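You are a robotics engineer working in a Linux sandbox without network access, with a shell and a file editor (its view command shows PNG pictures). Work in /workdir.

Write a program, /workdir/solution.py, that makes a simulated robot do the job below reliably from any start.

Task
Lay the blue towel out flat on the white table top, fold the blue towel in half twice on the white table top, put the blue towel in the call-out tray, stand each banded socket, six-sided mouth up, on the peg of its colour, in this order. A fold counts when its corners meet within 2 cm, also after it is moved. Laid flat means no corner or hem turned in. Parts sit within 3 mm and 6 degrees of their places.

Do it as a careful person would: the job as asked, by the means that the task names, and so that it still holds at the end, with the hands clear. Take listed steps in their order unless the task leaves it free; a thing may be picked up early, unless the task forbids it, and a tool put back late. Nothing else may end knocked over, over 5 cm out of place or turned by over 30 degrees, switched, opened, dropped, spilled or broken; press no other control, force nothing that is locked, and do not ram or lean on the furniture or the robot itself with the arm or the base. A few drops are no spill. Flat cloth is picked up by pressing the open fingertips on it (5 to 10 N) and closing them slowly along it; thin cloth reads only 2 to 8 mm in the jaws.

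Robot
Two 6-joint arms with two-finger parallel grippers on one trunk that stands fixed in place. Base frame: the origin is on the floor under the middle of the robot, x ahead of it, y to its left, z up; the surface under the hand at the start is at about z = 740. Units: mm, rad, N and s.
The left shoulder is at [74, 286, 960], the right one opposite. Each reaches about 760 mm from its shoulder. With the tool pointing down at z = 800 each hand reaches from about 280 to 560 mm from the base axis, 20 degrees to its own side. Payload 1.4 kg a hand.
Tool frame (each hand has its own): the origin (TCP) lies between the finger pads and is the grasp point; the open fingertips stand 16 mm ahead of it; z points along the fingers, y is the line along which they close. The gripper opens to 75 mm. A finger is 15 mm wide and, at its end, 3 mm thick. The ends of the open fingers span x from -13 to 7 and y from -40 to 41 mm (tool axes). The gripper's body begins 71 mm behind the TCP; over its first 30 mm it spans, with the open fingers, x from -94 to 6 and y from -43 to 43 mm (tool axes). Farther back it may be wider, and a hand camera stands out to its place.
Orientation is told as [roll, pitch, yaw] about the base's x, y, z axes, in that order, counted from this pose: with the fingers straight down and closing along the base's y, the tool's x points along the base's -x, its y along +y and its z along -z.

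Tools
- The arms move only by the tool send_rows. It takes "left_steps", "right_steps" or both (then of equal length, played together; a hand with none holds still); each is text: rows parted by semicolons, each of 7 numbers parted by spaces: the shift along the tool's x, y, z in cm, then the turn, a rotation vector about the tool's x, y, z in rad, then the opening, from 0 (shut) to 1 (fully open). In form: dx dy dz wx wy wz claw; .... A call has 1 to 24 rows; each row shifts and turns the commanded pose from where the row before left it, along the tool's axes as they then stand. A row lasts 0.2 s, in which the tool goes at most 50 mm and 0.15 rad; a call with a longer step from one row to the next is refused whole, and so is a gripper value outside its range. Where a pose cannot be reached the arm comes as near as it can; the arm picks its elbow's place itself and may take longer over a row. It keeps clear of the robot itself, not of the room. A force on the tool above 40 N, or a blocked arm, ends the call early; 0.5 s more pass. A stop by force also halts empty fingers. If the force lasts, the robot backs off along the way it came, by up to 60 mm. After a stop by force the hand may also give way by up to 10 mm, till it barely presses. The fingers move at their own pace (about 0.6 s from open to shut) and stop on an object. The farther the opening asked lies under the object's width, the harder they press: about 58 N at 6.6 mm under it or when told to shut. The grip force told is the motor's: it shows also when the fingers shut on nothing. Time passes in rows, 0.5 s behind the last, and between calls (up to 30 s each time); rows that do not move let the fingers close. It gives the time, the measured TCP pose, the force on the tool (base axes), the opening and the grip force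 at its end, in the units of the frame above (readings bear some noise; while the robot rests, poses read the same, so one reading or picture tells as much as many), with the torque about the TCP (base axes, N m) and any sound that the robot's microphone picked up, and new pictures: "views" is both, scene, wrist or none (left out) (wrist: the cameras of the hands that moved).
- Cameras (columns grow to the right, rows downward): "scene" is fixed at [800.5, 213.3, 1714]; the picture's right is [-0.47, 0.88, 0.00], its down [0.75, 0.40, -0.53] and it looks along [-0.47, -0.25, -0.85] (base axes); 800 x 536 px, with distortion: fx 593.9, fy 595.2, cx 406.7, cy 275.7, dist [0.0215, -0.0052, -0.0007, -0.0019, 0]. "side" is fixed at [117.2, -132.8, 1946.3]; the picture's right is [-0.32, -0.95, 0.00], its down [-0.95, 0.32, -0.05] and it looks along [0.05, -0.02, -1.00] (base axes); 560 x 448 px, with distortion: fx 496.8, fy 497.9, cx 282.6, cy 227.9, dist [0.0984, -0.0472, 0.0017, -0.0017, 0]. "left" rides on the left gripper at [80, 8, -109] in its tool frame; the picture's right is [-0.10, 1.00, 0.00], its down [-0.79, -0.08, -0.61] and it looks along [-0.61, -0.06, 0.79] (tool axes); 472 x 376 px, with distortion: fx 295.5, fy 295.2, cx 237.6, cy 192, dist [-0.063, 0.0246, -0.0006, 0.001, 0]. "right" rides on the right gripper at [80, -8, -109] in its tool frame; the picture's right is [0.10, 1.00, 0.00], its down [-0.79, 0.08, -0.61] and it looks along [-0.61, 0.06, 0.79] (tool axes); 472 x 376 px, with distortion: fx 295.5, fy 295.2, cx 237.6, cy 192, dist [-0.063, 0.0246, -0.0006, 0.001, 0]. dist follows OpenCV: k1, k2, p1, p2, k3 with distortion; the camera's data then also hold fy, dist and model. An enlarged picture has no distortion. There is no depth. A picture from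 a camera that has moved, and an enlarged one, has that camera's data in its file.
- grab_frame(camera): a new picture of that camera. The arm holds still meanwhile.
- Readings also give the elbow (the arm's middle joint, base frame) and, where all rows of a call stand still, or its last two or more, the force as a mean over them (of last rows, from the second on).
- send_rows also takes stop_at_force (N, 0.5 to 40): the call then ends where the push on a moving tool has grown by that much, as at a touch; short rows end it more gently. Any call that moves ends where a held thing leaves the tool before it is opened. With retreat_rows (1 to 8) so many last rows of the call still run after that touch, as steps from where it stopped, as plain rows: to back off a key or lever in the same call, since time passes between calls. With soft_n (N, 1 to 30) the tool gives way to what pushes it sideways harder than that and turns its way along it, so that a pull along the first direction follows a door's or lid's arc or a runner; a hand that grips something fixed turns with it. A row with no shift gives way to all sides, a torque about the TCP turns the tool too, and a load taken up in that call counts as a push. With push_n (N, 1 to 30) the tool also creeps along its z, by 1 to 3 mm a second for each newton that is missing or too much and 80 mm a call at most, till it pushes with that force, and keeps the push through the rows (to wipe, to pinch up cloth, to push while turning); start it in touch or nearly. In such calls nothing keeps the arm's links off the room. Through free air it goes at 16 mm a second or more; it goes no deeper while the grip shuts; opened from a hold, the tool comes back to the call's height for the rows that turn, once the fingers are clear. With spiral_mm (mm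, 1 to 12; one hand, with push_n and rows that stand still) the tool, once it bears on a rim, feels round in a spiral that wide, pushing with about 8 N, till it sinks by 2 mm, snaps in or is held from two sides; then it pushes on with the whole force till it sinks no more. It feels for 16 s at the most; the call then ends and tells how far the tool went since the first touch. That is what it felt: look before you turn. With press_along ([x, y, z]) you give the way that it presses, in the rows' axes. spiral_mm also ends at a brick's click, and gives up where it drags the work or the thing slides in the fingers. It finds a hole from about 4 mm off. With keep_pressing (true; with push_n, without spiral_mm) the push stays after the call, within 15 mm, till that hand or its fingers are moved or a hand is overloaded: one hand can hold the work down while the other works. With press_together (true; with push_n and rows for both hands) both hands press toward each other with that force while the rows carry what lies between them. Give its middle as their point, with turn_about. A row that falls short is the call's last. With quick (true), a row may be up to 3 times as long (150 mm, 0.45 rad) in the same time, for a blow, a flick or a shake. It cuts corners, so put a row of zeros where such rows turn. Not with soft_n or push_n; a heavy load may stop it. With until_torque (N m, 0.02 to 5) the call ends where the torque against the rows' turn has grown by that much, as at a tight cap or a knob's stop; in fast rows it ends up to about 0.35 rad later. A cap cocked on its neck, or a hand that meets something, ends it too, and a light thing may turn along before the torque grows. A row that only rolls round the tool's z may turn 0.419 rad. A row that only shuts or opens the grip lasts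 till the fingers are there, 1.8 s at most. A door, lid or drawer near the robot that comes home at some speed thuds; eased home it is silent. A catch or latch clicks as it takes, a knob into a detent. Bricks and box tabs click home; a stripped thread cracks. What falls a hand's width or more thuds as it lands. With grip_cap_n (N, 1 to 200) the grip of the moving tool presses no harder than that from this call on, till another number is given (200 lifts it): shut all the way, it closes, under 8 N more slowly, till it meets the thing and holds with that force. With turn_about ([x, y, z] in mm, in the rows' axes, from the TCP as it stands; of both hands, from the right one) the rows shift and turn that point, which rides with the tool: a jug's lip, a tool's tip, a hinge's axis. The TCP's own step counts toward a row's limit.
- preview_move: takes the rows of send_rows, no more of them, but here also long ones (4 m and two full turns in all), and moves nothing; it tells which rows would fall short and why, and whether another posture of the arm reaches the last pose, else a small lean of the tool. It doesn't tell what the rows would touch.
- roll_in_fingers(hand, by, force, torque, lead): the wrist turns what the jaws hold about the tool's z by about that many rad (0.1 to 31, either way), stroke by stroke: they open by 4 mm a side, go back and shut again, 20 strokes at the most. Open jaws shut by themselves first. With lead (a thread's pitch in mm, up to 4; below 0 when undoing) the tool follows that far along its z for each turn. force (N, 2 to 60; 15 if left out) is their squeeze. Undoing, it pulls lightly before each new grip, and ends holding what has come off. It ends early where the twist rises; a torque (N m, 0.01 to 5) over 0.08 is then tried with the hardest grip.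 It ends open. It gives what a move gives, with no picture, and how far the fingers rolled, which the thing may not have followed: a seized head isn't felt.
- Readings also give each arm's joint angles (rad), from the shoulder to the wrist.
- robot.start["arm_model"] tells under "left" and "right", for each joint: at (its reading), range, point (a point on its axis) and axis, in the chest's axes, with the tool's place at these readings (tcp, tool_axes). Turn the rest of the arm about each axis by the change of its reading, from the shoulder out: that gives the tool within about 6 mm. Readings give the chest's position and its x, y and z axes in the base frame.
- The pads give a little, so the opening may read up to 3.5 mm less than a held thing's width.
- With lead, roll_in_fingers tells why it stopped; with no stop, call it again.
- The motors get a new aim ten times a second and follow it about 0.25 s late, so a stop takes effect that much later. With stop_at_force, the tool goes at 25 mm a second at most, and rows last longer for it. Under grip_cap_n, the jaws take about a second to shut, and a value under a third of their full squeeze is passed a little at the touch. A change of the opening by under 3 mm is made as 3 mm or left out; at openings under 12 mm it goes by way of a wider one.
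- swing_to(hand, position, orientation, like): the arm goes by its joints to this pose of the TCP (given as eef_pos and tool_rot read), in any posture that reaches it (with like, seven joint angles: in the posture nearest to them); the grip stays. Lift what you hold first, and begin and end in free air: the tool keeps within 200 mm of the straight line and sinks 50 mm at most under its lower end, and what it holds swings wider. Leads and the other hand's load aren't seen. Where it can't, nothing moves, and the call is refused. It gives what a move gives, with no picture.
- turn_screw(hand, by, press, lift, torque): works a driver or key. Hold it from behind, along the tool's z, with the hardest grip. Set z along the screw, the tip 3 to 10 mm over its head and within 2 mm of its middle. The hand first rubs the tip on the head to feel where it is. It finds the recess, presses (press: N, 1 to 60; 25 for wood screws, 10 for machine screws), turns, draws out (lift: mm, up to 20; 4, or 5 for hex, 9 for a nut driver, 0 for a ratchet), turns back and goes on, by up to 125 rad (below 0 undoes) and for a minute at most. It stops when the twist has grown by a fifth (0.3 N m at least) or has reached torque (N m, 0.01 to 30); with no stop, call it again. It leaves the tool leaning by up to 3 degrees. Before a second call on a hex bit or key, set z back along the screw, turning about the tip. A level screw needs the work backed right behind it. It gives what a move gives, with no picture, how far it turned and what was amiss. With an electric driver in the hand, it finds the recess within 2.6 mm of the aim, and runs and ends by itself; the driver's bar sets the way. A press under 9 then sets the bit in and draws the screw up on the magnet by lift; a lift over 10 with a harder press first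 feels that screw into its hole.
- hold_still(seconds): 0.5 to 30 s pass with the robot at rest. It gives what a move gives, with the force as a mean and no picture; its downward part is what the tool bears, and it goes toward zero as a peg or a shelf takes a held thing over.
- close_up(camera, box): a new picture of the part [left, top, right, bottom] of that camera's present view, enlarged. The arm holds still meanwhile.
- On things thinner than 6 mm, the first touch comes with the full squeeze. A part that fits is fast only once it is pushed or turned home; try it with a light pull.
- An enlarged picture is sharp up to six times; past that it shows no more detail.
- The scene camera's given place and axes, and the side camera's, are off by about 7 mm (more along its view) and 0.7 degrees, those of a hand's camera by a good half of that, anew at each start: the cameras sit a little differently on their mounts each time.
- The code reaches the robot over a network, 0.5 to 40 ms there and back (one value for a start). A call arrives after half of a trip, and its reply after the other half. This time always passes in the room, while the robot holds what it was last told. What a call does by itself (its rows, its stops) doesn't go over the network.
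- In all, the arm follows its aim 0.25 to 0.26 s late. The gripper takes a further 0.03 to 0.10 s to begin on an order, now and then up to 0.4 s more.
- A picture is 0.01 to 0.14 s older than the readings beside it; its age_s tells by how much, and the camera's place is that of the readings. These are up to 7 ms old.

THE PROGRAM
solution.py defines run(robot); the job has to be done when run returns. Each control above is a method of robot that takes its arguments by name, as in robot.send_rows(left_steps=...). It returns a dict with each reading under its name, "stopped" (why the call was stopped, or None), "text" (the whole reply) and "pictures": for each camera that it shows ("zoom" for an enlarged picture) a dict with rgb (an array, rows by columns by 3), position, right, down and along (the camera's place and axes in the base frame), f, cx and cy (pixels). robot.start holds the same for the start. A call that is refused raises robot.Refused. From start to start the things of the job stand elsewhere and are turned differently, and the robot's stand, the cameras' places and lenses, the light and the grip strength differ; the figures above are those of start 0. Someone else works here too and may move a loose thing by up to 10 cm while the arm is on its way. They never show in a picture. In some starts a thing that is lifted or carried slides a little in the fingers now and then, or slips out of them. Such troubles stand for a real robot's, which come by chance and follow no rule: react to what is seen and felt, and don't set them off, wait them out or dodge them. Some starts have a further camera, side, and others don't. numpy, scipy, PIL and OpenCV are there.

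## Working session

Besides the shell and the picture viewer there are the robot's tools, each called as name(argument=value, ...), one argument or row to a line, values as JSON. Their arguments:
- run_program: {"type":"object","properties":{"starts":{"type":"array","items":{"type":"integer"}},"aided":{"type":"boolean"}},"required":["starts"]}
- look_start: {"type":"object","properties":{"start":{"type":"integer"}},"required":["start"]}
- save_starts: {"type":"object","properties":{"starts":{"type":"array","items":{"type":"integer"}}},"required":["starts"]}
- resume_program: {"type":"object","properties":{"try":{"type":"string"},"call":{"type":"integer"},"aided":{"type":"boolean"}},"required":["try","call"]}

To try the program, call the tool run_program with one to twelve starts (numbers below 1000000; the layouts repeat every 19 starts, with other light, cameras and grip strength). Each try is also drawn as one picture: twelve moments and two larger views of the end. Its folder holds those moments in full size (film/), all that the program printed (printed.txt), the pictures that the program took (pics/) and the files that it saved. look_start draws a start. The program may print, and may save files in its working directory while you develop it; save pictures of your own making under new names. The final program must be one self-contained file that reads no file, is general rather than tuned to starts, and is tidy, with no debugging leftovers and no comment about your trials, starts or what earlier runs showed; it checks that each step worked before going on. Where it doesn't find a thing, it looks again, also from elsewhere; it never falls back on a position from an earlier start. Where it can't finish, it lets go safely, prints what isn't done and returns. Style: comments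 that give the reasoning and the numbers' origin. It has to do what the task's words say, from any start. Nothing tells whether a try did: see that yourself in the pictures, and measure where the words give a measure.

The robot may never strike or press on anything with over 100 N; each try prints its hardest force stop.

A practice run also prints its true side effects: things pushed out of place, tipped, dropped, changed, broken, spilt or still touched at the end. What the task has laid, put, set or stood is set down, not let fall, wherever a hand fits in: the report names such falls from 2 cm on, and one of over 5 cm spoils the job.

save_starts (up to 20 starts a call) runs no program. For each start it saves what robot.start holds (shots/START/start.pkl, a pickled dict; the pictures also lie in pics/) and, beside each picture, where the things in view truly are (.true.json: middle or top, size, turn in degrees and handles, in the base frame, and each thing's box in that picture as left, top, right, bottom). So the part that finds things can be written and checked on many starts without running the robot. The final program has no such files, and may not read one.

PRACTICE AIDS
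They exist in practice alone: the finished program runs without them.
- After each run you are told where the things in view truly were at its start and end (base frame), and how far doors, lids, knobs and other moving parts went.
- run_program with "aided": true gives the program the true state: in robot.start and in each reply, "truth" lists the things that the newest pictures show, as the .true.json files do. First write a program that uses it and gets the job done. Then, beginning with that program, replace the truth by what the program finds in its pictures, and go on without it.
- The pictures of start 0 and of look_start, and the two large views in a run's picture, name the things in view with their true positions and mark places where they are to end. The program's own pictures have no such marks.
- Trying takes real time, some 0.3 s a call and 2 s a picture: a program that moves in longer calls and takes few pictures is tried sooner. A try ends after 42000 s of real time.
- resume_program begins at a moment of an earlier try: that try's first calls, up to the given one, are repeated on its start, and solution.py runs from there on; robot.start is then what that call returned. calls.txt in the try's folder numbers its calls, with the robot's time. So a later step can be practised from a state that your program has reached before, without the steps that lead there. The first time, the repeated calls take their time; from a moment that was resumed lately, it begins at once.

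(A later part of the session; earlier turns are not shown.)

View /workdir/tmp/a.png

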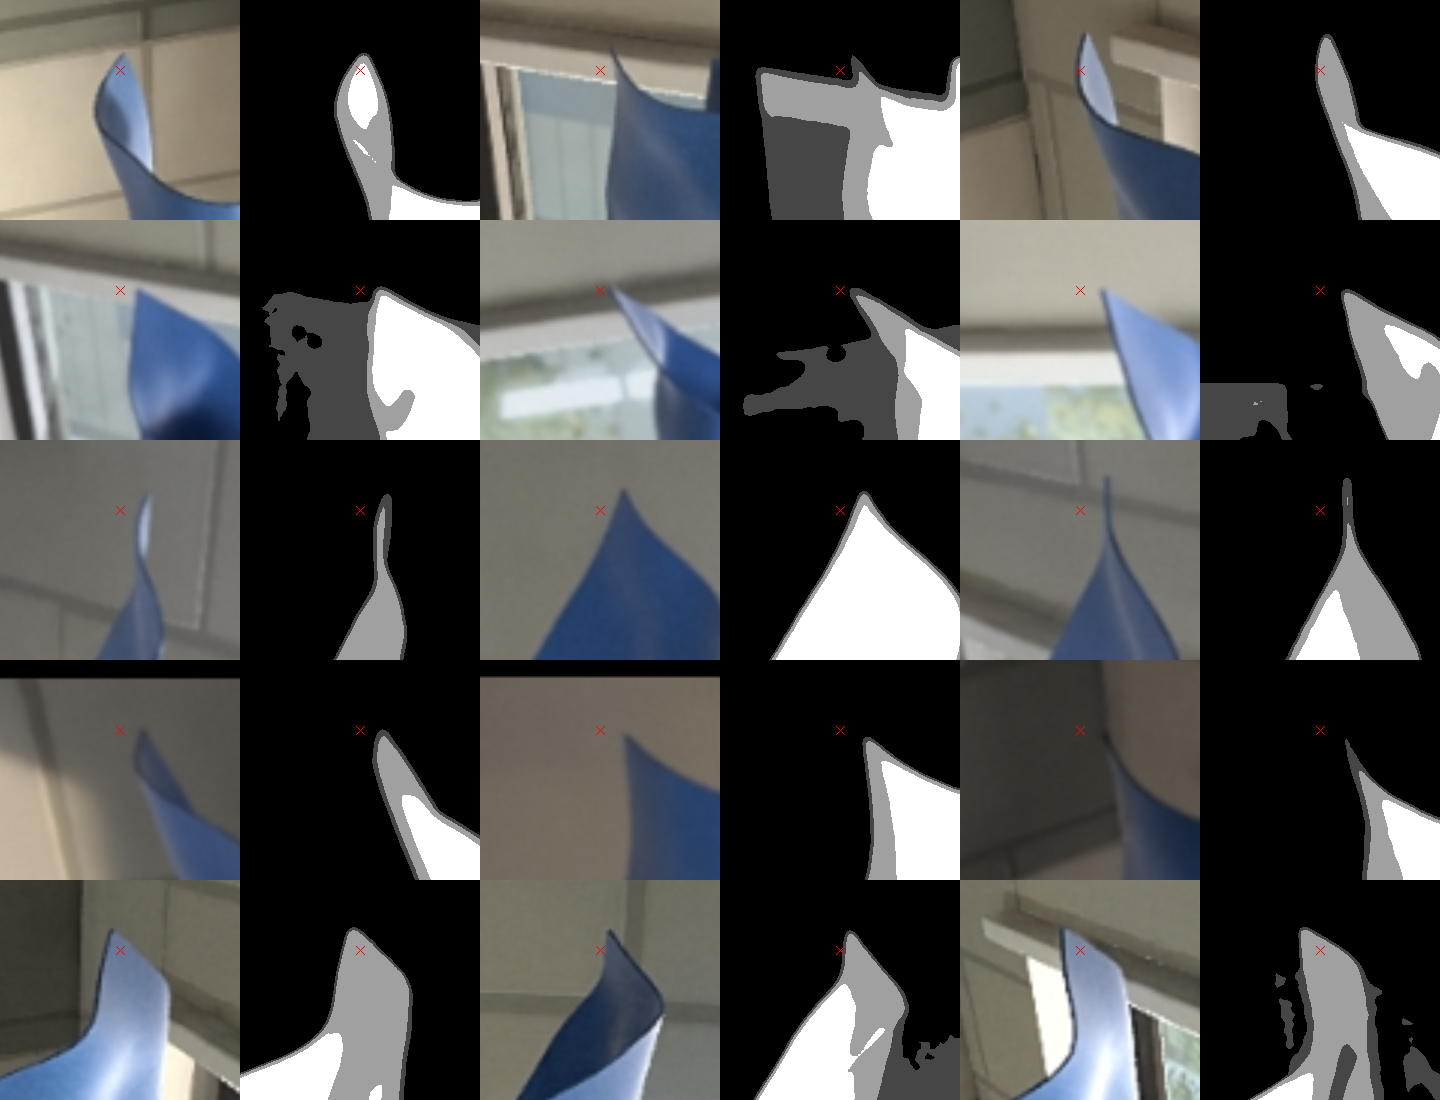

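```bash
cd /workdir && wc -l src/*.py dev/*.py && cat build.sh
```

```text
   144 src/10_geometry.py
    80 src/20_view.py
   227 src/30_rig.py
   271 src/40_rail.py
    70 src/45_table.py
   125 src/50_outline.py
   302 src/60_towel.py
    27 src/80_job.py
    17 dev/cal1.py
    79 dev/cal2.py
    61 dev/cal3.py
    65 dev/cal4.py
  1246 dev/core.py
    64 dev/debug.py
    40 dev/kin.py
    60 dev/lib0.py
    16 dev/m.py
    17 dev/off.py
    23 dev/p10.py
    18 dev/p11.py
    21 dev/p12.py
    21 dev/p13.py
    10 dev/p6.py
    36 dev/p7.py
    48 dev/p8.py
    22 dev/p9.py
    75 dev/pc.py
    45 dev/probe1.py
    22 dev/probe2.py
    22 dev/probe3.py
    22 dev/probe4.py
     8 dev/probe5.py
    16 dev/sheet.py
    13 dev/t1.py
     9 dev/t2.py
     8 dev/t3.py
    23 dev/t4.py
    11 dev/t5.py
    15 dev/t6.py
    10 dev/t7.py
    23 dev/t8.py
    17 dev/t9.py
  3449 total
#!/bin/bash
# build.sh            -> final program;  build.sh dev/x.py -> with debug hooks and that run()
cd /workdir
if [ -z "$1" ]; then cat src/[0-9]*.py > solution.py; else cat src/[0-9]*.py dev/debug.py "$@" > solution.py; fi
python3 -c "import ast;ast.parse(open('solution.py').read())"
cat src/[0-9]*.py > dev/core.py
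```

```bash
cd /workdir && cat src/10_geometry.py src/20_view.py src/30_rig.py
```

```text
import cv2
import numpy as np
from scipy import ndimage
from scipy.optimize import least_squares, linear_sum_assignment
from scipy.spatial.transform import Rotation

HANDS = ('left', 'right')
UP = np.array([0.0, 0.0, 1.0])
TABLE_Z = 740.0  # given in the task


# ----------------------------------------------------------------------------------------------
# Geometry and the arms' kinematics
# ----------------------------------------------------------------------------------------------

def rot(v):
    """Rotation matrix of a rotation vector."""
    return cv2.Rodrigues(np.asarray(v, float))[0]


def rotvec(R):
    return Rotation.from_matrix(R).as_rotvec()


def unit(v):
    v = np.asarray(v, float)
    return v / max(np.linalg.norm(v), 1e-9)


def dist(a, b):
    """Distance on the table, heights left aside."""
    return np.hypot(*np.moveaxis(np.asarray(a, float)[..., :2] - np.asarray(b, float)[..., :2], -1, 0))


def at_height(p, z):
    p = np.asarray(p, float)
    return np.concatenate([p[..., :2], np.broadcast_to(np.asarray(z, float)[..., None], p.shape[:-1] + (1,))], -1)


def heading(v):
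    return np.arctan2(v[1], v[0])


def toward(angle):
    return np.array([np.cos(angle), np.sin(angle), 0.0])


def wrap(angle):
    return (angle + np.pi) % (2 * np.pi) - np.pi


FINGERS_DOWN = np.diag([-1.0, 1.0, -1.0])


def aim(yaw, lean=0.0):
    """Tool axes with the fingers leaning from straight down toward `yaw`; the jaws close level."""
    return rot([0, 0, yaw]) @ rot([0, -lean, 0]) @ FINGERS_DOWN


# Link lengths and joint ranges as robot.start["arm_model"] gives them. The joints are taken as
# base turn, shoulder, elbow, wrist pitch, wrist yaw and roll.
SHOULDER = {'left': np.array([60.0, 300.0, 960.0]), 'right': np.array([60.0, -300.0, 960.0])}
SHOULDER_OUT, UPPER_ARM, FOREARM, FOREARM_BEND, WRIST = 20.0, 264.0, 252.24, 0.2402, 74.0
WRIST_TO_TCP = np.array([43.6, 0.0, 166.5])
JOINT_LOW = np.array([-2.58, -1.535, FOREARM_BEND, -1.535, -1.535, -2.059])
JOINT_HIGH = np.array([2.58, 2.059, 3.054, 1.535, 1.535, 2.059])


def chain(hand, q):
    """Places of shoulder, elbow, wrist pitch, wrist yaw and TCP, and the tool's axes."""
    R = rot([0, 0, q[0]])
    points = [SHOULDER[hand] + R[:, 0] * SHOULDER_OUT]
    for length, pitch in ((UPPER_ARM, q[1]), (FOREARM, q[1] + q[2] - FOREARM_BEND), (WRIST, q[1] + q[2] + q[3])):
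        points.append(points[-1] + length * (np.sin(pitch) * R[:, 0] + np.cos(pitch) * UP))
    R = R @ rot([0, q[1] + q[2] + q[3], 0]) @ rot([-q[4], 0, 0]) @ rot([0, 0, q[5]])
    return np.array(points + [points[-1] + R @ WRIST_TO_TCP]), R


def joints_for(hand, p, R):
    """Closed-form inverse of chain(), elbow up. Out of reach, the elbow comes out past its stop."""
    w = p - R @ WRIST_TO_TCP - SHOULDER[hand]
    turn = heading(w)
    out, side, z = toward(turn), toward(turn + np.pi / 2), R[:, 2]
    pitch = np.arctan2(z @ out, z[2]) % (2 * np.pi)
    r, h = w @ out - SHOULDER_OUT - WRIST * np.sin(pitch), w[2] - WRIST * np.cos(pitch)
    c = (r * r + h * h - UPPER_ARM ** 2 - FOREARM ** 2) / (2 * UPPER_ARM * FOREARM)
    bend = np.arccos(max(c, -1.0)) if c <= 1 else 1 - c
    shoulder = np.arctan2(r, h) - np.arctan2(FOREARM * np.sin(bend), UPPER_ARM + FOREARM * np.cos(bend))
    x0 = out * np.cos(pitch) - UP * np.sin(pitch)
    return np.array([turn, shoulder, bend + FOREARM_BEND, pitch - shoulder - bend - FOREARM_BEND,
                     np.arcsin(np.clip(z @ side, -1, 1)), np.arctan2(R[:, 0] @ np.cross(z, x0), R[:, 0] @ x0)])


class Arm:
    """Converts between what the motors read and where the hand truly is.

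    The task says that the two differ by millimetres and 2 to 6 degrees. That is modelled by a zero
    error of each joint, sag of the three pitch joints in step with the hand's lever about them,
    a shift of the whole arm and an error of the camera's mount. `error` holds these 18 numbers.
    """
    SPREAD = np.r_[0.02, 0.02, 0.02, 0.05, 0.05, 0.05,  # joint zeros, rad
                   0.02, 0.02, 0.02,                    # sag, rad per metre of lever
                   2.0, 2.0, 2.0,                       # shift, mm
                   3.0, 3.0, 4.0, 0.006, 0.006, 0.006]  # mount: "a good half" of 7 mm and 0.7 degrees
    USUAL = np.r_[np.zeros(6), 0.02, 0.02, 0.02, np.zeros(9)]

    def __init__(self, hand, start):
        self.hand = hand
        self.error = self.USUAL.copy()
        p, R = self.read(start)
        view = View(start['pictures'][hand])
        self.mount = R.T @ (view.p - p), R.T @ view.R

    def read(self, reply):
        return (np.array(reply[self.hand + '_eef_pos'], float),
                Rotation.from_euler('xyz', reply[self.hand + '_tool_rot']).as_matrix() @ FINGERS_DOWN)

    def joint_error(self, q, error):
        points, _ = chain(self.hand, q)
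        levers = (points[4] - points[:3]) @ toward(q[0]) / 1000
        return error[:6] + np.r_[0, error[6:9] * levers, 0, 0]

    def true_pose(self, q, error=None):
        error = self.error if error is None else error
        points, R = chain(self.hand, q + self.joint_error(q, error))
        return points[4] + error[9:12], R

    def motor_joints(self, p, R):
        q = joints_for(self.hand, p - self.error[9:12], R)
        return q - self.joint_error(q - self.error[:6], self.error)

    def room(self, p, R):
        """How far (rad) the nearest joint stays from its stop; below zero the pose is out of reach."""
        q = self.motor_joints(p, R)
        return min((q - JOINT_LOW).min(), (JOINT_HIGH - q).min())

    def camera_in_tool(self, error=None):
        error = self.error if error is None else error
        return self.mount[0] + error[12:15], rot(error[15:18]) @ self.mount[1]

    def camera_pose(self, q, error=None):
        p, R = self.true_pose(q, error)
        place, axes = self.camera_in_tool(error)
        return p + R @ place, R @ axes


# ----------------------------------------------------------------------------------------------
# Pictures
# ----------------------------------------------------------------------------------------------

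class View:
    """A picture with its lens and its camera's pose (the reported one, unless another is given)."""

    def __init__(self, picture, p=None, R=None):
        self.picture = picture
        self.rgb = picture['rgb']
        self.size = np.array(self.rgb.shape[1::-1])
        self.focal = np.array([picture['f'], picture.get('fy', picture['f'])])
        self.centre = np.array([picture['cx'], picture['cy']])
        self.lens = np.asarray(picture.get('dist', np.zeros(5)), float)
        if R is None:
            p = np.array(picture['position'], float)
            R = Rotation.from_matrix(np.stack([picture[k] for k in ('right', 'down', 'along')], 1)).as_matrix()
        self.p, self.R = p, R

    def moved(self, step, about):
        """The same picture as if taken from a pose shifted by step[:3] and turned by step[3:]."""
        Q = rot(step[3:])
        return View(self.picture, about + Q @ (self.p - about) + step[:3], Q @ self.R)

    def pixels(self, points):
        d = (np.asarray(points, float) - self.p) @ self.R
        z = np.maximum(d[..., 2], 1.0)
        x, y = d[..., 0] / z, d[..., 1] / z
        if self.lens.any():
            k1, k2, p1, p2, _ = self.lens
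            r2 = np.minimum(x * x + y * y, 1.5)  # the polynomial folds back far outside the picture
            k = 1 + k1 * r2 + k2 * r2 * r2
            x, y = x * k + 2 * p1 * x * y + p2 * (r2 + 2 * x * x), y * k + p1 * (r2 + 2 * y * y) + 2 * p2 * x * y
        return np.stack([x, y], -1) * self.focal + self.centre

    def shows(self, points, border=0):
        uv = self.pixels(points)
        return ((uv >= border) & (uv <= self.size - 1 - border)).all(-1)

    def rays(self, pixels):
        xy = (np.asarray(pixels, float) - self.centre) / self.focal
        if self.lens.any():
            xy = cv2.undistortPoints(xy.reshape(-1, 1, 2), np.eye(3), self.lens).reshape(xy.shape)
        return np.concatenate([xy, np.ones_like(xy[..., :1])], -1) @ self.R.T

    def on_level(self, pixels, z):
        """Where the pixels' rays meet the level plane at height z."""
        d = self.rays(pixels)
        return self.p + d * ((z - self.p[2]) / np.minimum(d[..., 2], -1e-3))[..., None]

    def sample(self, points, image=None):
        """The image's values (colours, unless another image is given) at points; NaN outside."""
        uv = self.pixels(points).astype(np.float32)
        shape = uv.shape[:-1]
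        uv = uv.reshape(shape[0], -1, 2)
        image = np.asarray(self.rgb if image is None else image, np.float32)
        out = cv2.remap(image, uv[..., 0], uv[..., 1], cv2.INTER_LINEAR, borderValue=(np.nan,) * 4)
        return out.reshape(shape + image.shape[2:])


class Plan:
    """A square grid on a level plane, for pictures resampled as seen from straight above."""

    def __init__(self, centre, half, cell):
        self.cell = cell
        self.count = int(2 * half / cell) + 1
        self.origin = np.asarray(centre, float) - [half, half, 0]

    def points(self):
        steps = np.arange(self.count) * self.cell
        x, y = np.meshgrid(steps, steps)
        return self.origin + np.stack([x, y, np.zeros_like(x)], -1)

    def place(self, cells):
        return at_height(np.asarray(cells, float) * self.cell + self.origin[:2], self.origin[2])

    def cells(self, points):
        return (np.asarray(points, float)[..., :2] - self.origin[:2]) / self.cell


# ----------------------------------------------------------------------------------------------
# Moving and looking, in the true frame
# ----------------------------------------------------------------------------------------------

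class GiveUp(Exception):
    """The job cannot be carried on; the text says why."""


FULL_OPENING = 75.0
FINGER_END = np.array([-3.0, 0.0, 16.0])  # middle of the fingers' ends in the tool frame (task)
ROWS_PER_CALL = 24
ROW_TURN = 0.12  # rad a row, under the 0.15 allowed
CHEST = np.array([[-130.0, -430.0, 780.0], [150.0, 430.0, 850.0]])  # the block that bears the arms, from pictures
# Corners of the gripper's body (task), of the wrist behind it and of the camera's case, in the tool frame.
HAND_HULL = np.array([(x, y, z) for xs, half, zs in (((-94, 20), 45, (-71, -101)), ((-85, 0), 40, (-140, -200)),
                                                      ((66, 97), 24, (-95, -125))) for x in xs for y in (-half, half) for z in zs], float)


def chest_gap(points):
    return np.linalg.norm(np.maximum(np.maximum(CHEST[0] - points, points - CHEST[1]), 0), axis=-1)


def yaw_of(R):
    return heading(np.cross(R[:, 1], UP))


def hull(tip, R):
    return tip + (HAND_HULL - FINGER_END) @ R.T


class Rig:
    """The robot with calibrated poses. A hand's pose is (place of the fingers' end, tool axes)."""

    def __init__(self, robot):
        self.robot = robot
        self.reply = robot.start
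        self.arms = {hand: Arm(hand, robot.start) for hand in HANDS}
        self.fixed = {name: View(picture) for name, picture in robot.start['pictures'].items() if name not in HANDS}
        self.lenses = {name: View(picture) for name, picture in robot.start['pictures'].items()}
        self.jaws = {hand: FULL_OPENING for hand in HANDS}
        self.ground = lambda points: TABLE_Z  # height of what stands under the points, once that is known

    def call(self, control, **arguments):
        reply = getattr(self.robot, control)(**arguments)
        if 'left_eef_pos' in reply:
            self.reply = reply
        return reply

    def joints(self, hand):
        return joints_for(hand, *self.arms[hand].read(self.reply))

    def pose(self, hand):
        p, R = self.arms[hand].true_pose(self.joints(hand))
        return p + R @ FINGER_END, R

    def tip(self, hand):
        return self.pose(hand)[0]

    def axes(self, hand):
        return self.pose(hand)[1]

    def opening(self, hand):
        return self.reply[hand + '_opening']

    def joints_at(self, hand, tip, R):
        return self.arms[hand].motor_joints(tip - R @ FINGER_END, R)

    def room(self, hand, tip, R):
        """How freely the hand takes the pose: rad to a joint's stop, with 100 mm to chest or table counted as 1."""
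        points = hull(tip, R)
        gap = min(chest_gap(np.vstack([points, tip])).min() - 5, (points[:, 2] - self.ground(points)).min())
        return min(self.arms[hand].room(tip - R @ FINGER_END, R), gap / 100)

    def body(self, hand, tip, R):
        """Points all along the arm and round the hand."""
        points, _ = chain(hand, self.joints_at(hand, tip, R))
        return np.vstack([np.linspace(a, b, 5) for a, b in zip(points, points[1:])] + [hull(tip, R)])

    def arms_apart(self, poses):
        left, right = (self.body(hand, *poses[hand]) for hand in HANDS)
        return np.linalg.norm(left[:, None] - right, axis=-1).min() > 85

    def leg(self, hand, begin, end, count):
        """Motor joints along a straight line, or along an even joint move if the line leaves the reach."""
        (p0, R0), (p1, R1) = begin, end
        parts = np.arange(1, count + 1) / count
        turn = rotvec(R0.T @ R1)
        line = np.array([self.joints_at(hand, p0 + s * (p1 - p0), R0 @ rot(s * turn)) for s in parts])
        first = self.joints_at(hand, p0, R0)
        jumps = np.abs(np.diff(np.vstack([first, line]), axis=0)).max()
        if (line > JOINT_LOW).all() and (line < JOINT_HIGH).all() and jumps < 0.5:
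            return line
        return first + parts[:, None] * (np.clip(line[-1], JOINT_LOW + 0.02, JOINT_HIGH - 0.02) - first)

    def move(self, paths, speed=200.0, rest=0, **options):
        """Leads the hands through their poses together, at `speed` mm a second at most.

        Each move starts from the measured pose, so what the soft joints fell short of before is
        made good. Returns the last reply; its "stopped" tells if the move ended early.
        """
        paths = {hand: [self.pose(hand)] + list(path) for hand, path in paths.items()}
        poses = {hand: [self.arms[hand].read(self.reply)] for hand in paths}
        for k in range(1, max(map(len, paths.values()))):
            ends = {hand: (path[min(k - 1, len(path) - 1)], path[min(k, len(path) - 1)]) for hand, path in paths.items()}
            count, over = 1, max(max(np.linalg.norm(b[0] - a[0]) / (0.2 * speed),
                                     np.linalg.norm(rotvec(a[1].T @ b[1])) / ROW_TURN) for a, b in ends.values())
            while True:
                count = max(1, int(np.ceil(count * over)))
                legs = {hand: [(points[4], R) for points, R in (chain(hand, q) for q in self.leg(hand, *ends[hand], count))]
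                        for hand in paths}
                over = max(max(np.linalg.norm(b[0] - a[0]) / 49, np.linalg.norm(rotvec(a[1].T @ b[1])) / 0.147)
                           for hand in paths for a, b in zip(poses[hand][-1:] + legs[hand], legs[hand]))
                if over <= 1:
                    break
            for hand in paths:
                poses[hand] += legs[hand]
        rows = {hand: [np.r_[a[1].T @ (b[0] - a[0]) / 10, rotvec(a[1].T @ b[1]), self.jaws[hand] / FULL_OPENING]
                       for a, b in zip(chain_, chain_[1:] + chain_[-1:] * rest)] for hand, chain_ in poses.items()}
        return self.send(rows, **options)

    def send(self, rows, **options):
        count = len(next(iter(rows.values())))
        for first in range(0, count, ROWS_PER_CALL):
            steps = {hand + '_steps': ';'.join(' '.join('%.5f' % v for v in row) for row in part[first:first + ROWS_PER_CALL])
                     for hand, part in rows.items()}
            reply = self.call('send_rows', **steps, **options)
            if reply['stopped']:
                break
        return reply

    def go(self, hand, tip, R=None, **options):
        return self.move({hand: [(np.asarray(tip, float), self.axes(hand) if R is None else R)]}, **options)

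    def shift(self, hands, by, **options):
        hands = [hands] if isinstance(hands, str) else hands
        return self.move({hand: [(self.tip(hand) + by, self.axes(hand))] for hand in hands}, **options)

    def set_jaws(self, hands, openings, **options):
        """One row for each opening (mm) while the hands stand still."""
        hands = [hands] if isinstance(hands, str) else hands
        self.jaws.update({hand: openings[-1] for hand in hands})
        return self.send({hand: [np.r_[np.zeros(6), o / FULL_OPENING] for o in openings] for hand in hands}, **options)

    def camera_pose(self, name):
        if name in HANDS:
            return self.arms[name].camera_pose(self.joints(name))
        return self.fixed[name].p, self.fixed[name].R

    def look(self, name):
        picture = self.call('grab_frame', camera=name)['pictures'][name]
        return View(picture, *self.camera_pose(name))

    def outlook(self, name):
        """The camera's present pose and lens, without taking a picture."""
        return View(self.lenses[name].picture, *self.camera_pose(name))

    def look_at(self, name, points):
        """An enlarged picture that just holds the points, as far as the camera covers them."""
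        whole = self.outlook(name)
        uv = np.clip(whole.pixels(points).reshape(-1, 2), 0, whole.size)
        share = np.clip((np.ptp(uv, axis=0) / whole.size).max(), 1 / 6, 1)  # sharp up to six times (task)
        half = share * whole.size / 2
        middle = np.clip((uv.min(0) + uv.max(0)) / 2, half, whole.size - half)
        box = [int(v) for v in np.r_[middle - half, middle + half]]
        picture = self.call('close_up', camera=name, box=box)['pictures']['zoom']
        return View(picture, *self.camera_pose(name))

    def parked(self, hand):
        """Swung out to its own side, a hand hides nothing of the table from the fixed cameras."""
        yaw = 1.6 if hand == 'left' else -1.6
        return at_height(SHOULDER[hand] + 260 * toward(yaw), 950), aim(yaw)

    def park(self, hands=HANDS):
        """Parks the hands together, and one by one if they stop each other."""
        for group in [hands] + [[hand] for hand in hands] * 2:
            away = [hand for hand in group if np.linalg.norm(self.tip(hand) - self.parked(hand)[0]) > 30]
            if away:
                self.jaws.update({hand: FULL_OPENING for hand in away})
                self.move({hand: self.way_to(hand, *self.parked(hand)) for hand in away}, speed=240)

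    def way_to(self, hand, tip, R, over=TABLE_Z + 130):
        """Poses that rise, travel and sink. The default height clears even the crumpled towel.

        The travel keeps on an arc round the shoulder, as a straight line could cut the chest.
        """
        now, R0 = self.pose(hand)
        way = []
        if now[2] < over - 15:
            way.append(self.within_reach(hand, at_height(now, over), R0))
        a, b = now - SHOULDER[hand], tip - SHOULDER[hand]
        if abs(wrap(heading(b) - heading(a))) > 0.9:
            q = (self.joints_at(hand, *(way[-1] if way else (now, R0)))
                 + self.joints_at(hand, *self.within_reach(hand, at_height(tip, max(over, tip[2])), R))) / 2
            p, middle = self.arms[hand].true_pose(q)
            way.append((p + middle @ FINGER_END, middle))
        if tip[2] < over - 15:
            way.append(self.within_reach(hand, at_height(tip, over), R))
        return way + [(tip, R)]

    def within_reach(self, hand, tip, R):
        """The pose itself, or one with the fingers leaning outward, and then raised, as little as needed."""
        axis = np.cross(unit(at_height(tip - SHOULDER[hand], 0)), UP)
        for rise in range(0, 100, 12):
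            for lean in np.arange(0, 1.5, 0.05):
                if self.room(hand, tip + rise * UP, rot(axis * lean) @ R) > 0.08:
                    return tip + rise * UP, rot(axis * lean) @ R
        return tip, R

    def carry_poses(self, hand, points, yaw):
        """Poses through the points with one yaw, as near to the wanted one as the arm allows."""
        best = (np.inf, None)
        for turn in sorted(np.arange(-3.0, 3.1, 0.2), key=abs):
            poses = [self.within_reach(hand, point, aim(yaw + turn)) for point in points]
            miss = max(pose[0][2] - point[2] + 1000 * (self.room(hand, *pose) < 0.05) for pose, point in zip(poses, points))
            best = min(best, (miss + 25 * abs(turn), poses), key=lambda choice: choice[0])
            if best[0] <= 25 * abs(turn) + 5:
                break
        return best[1]

    def least_lean(self, hand, tip, yaw, rise=40.0):
        """The least lean with which level jaws reach the point and the air over it, or None."""
        for lean in list(np.arange(0, 0.85, 0.05)) + [-0.1, -0.2, -0.3]:
            if all(self.room(hand, tip + UP * up, aim(yaw, lean)) > 0.06 for up in (0, rise)):
                return lean
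        return None
```

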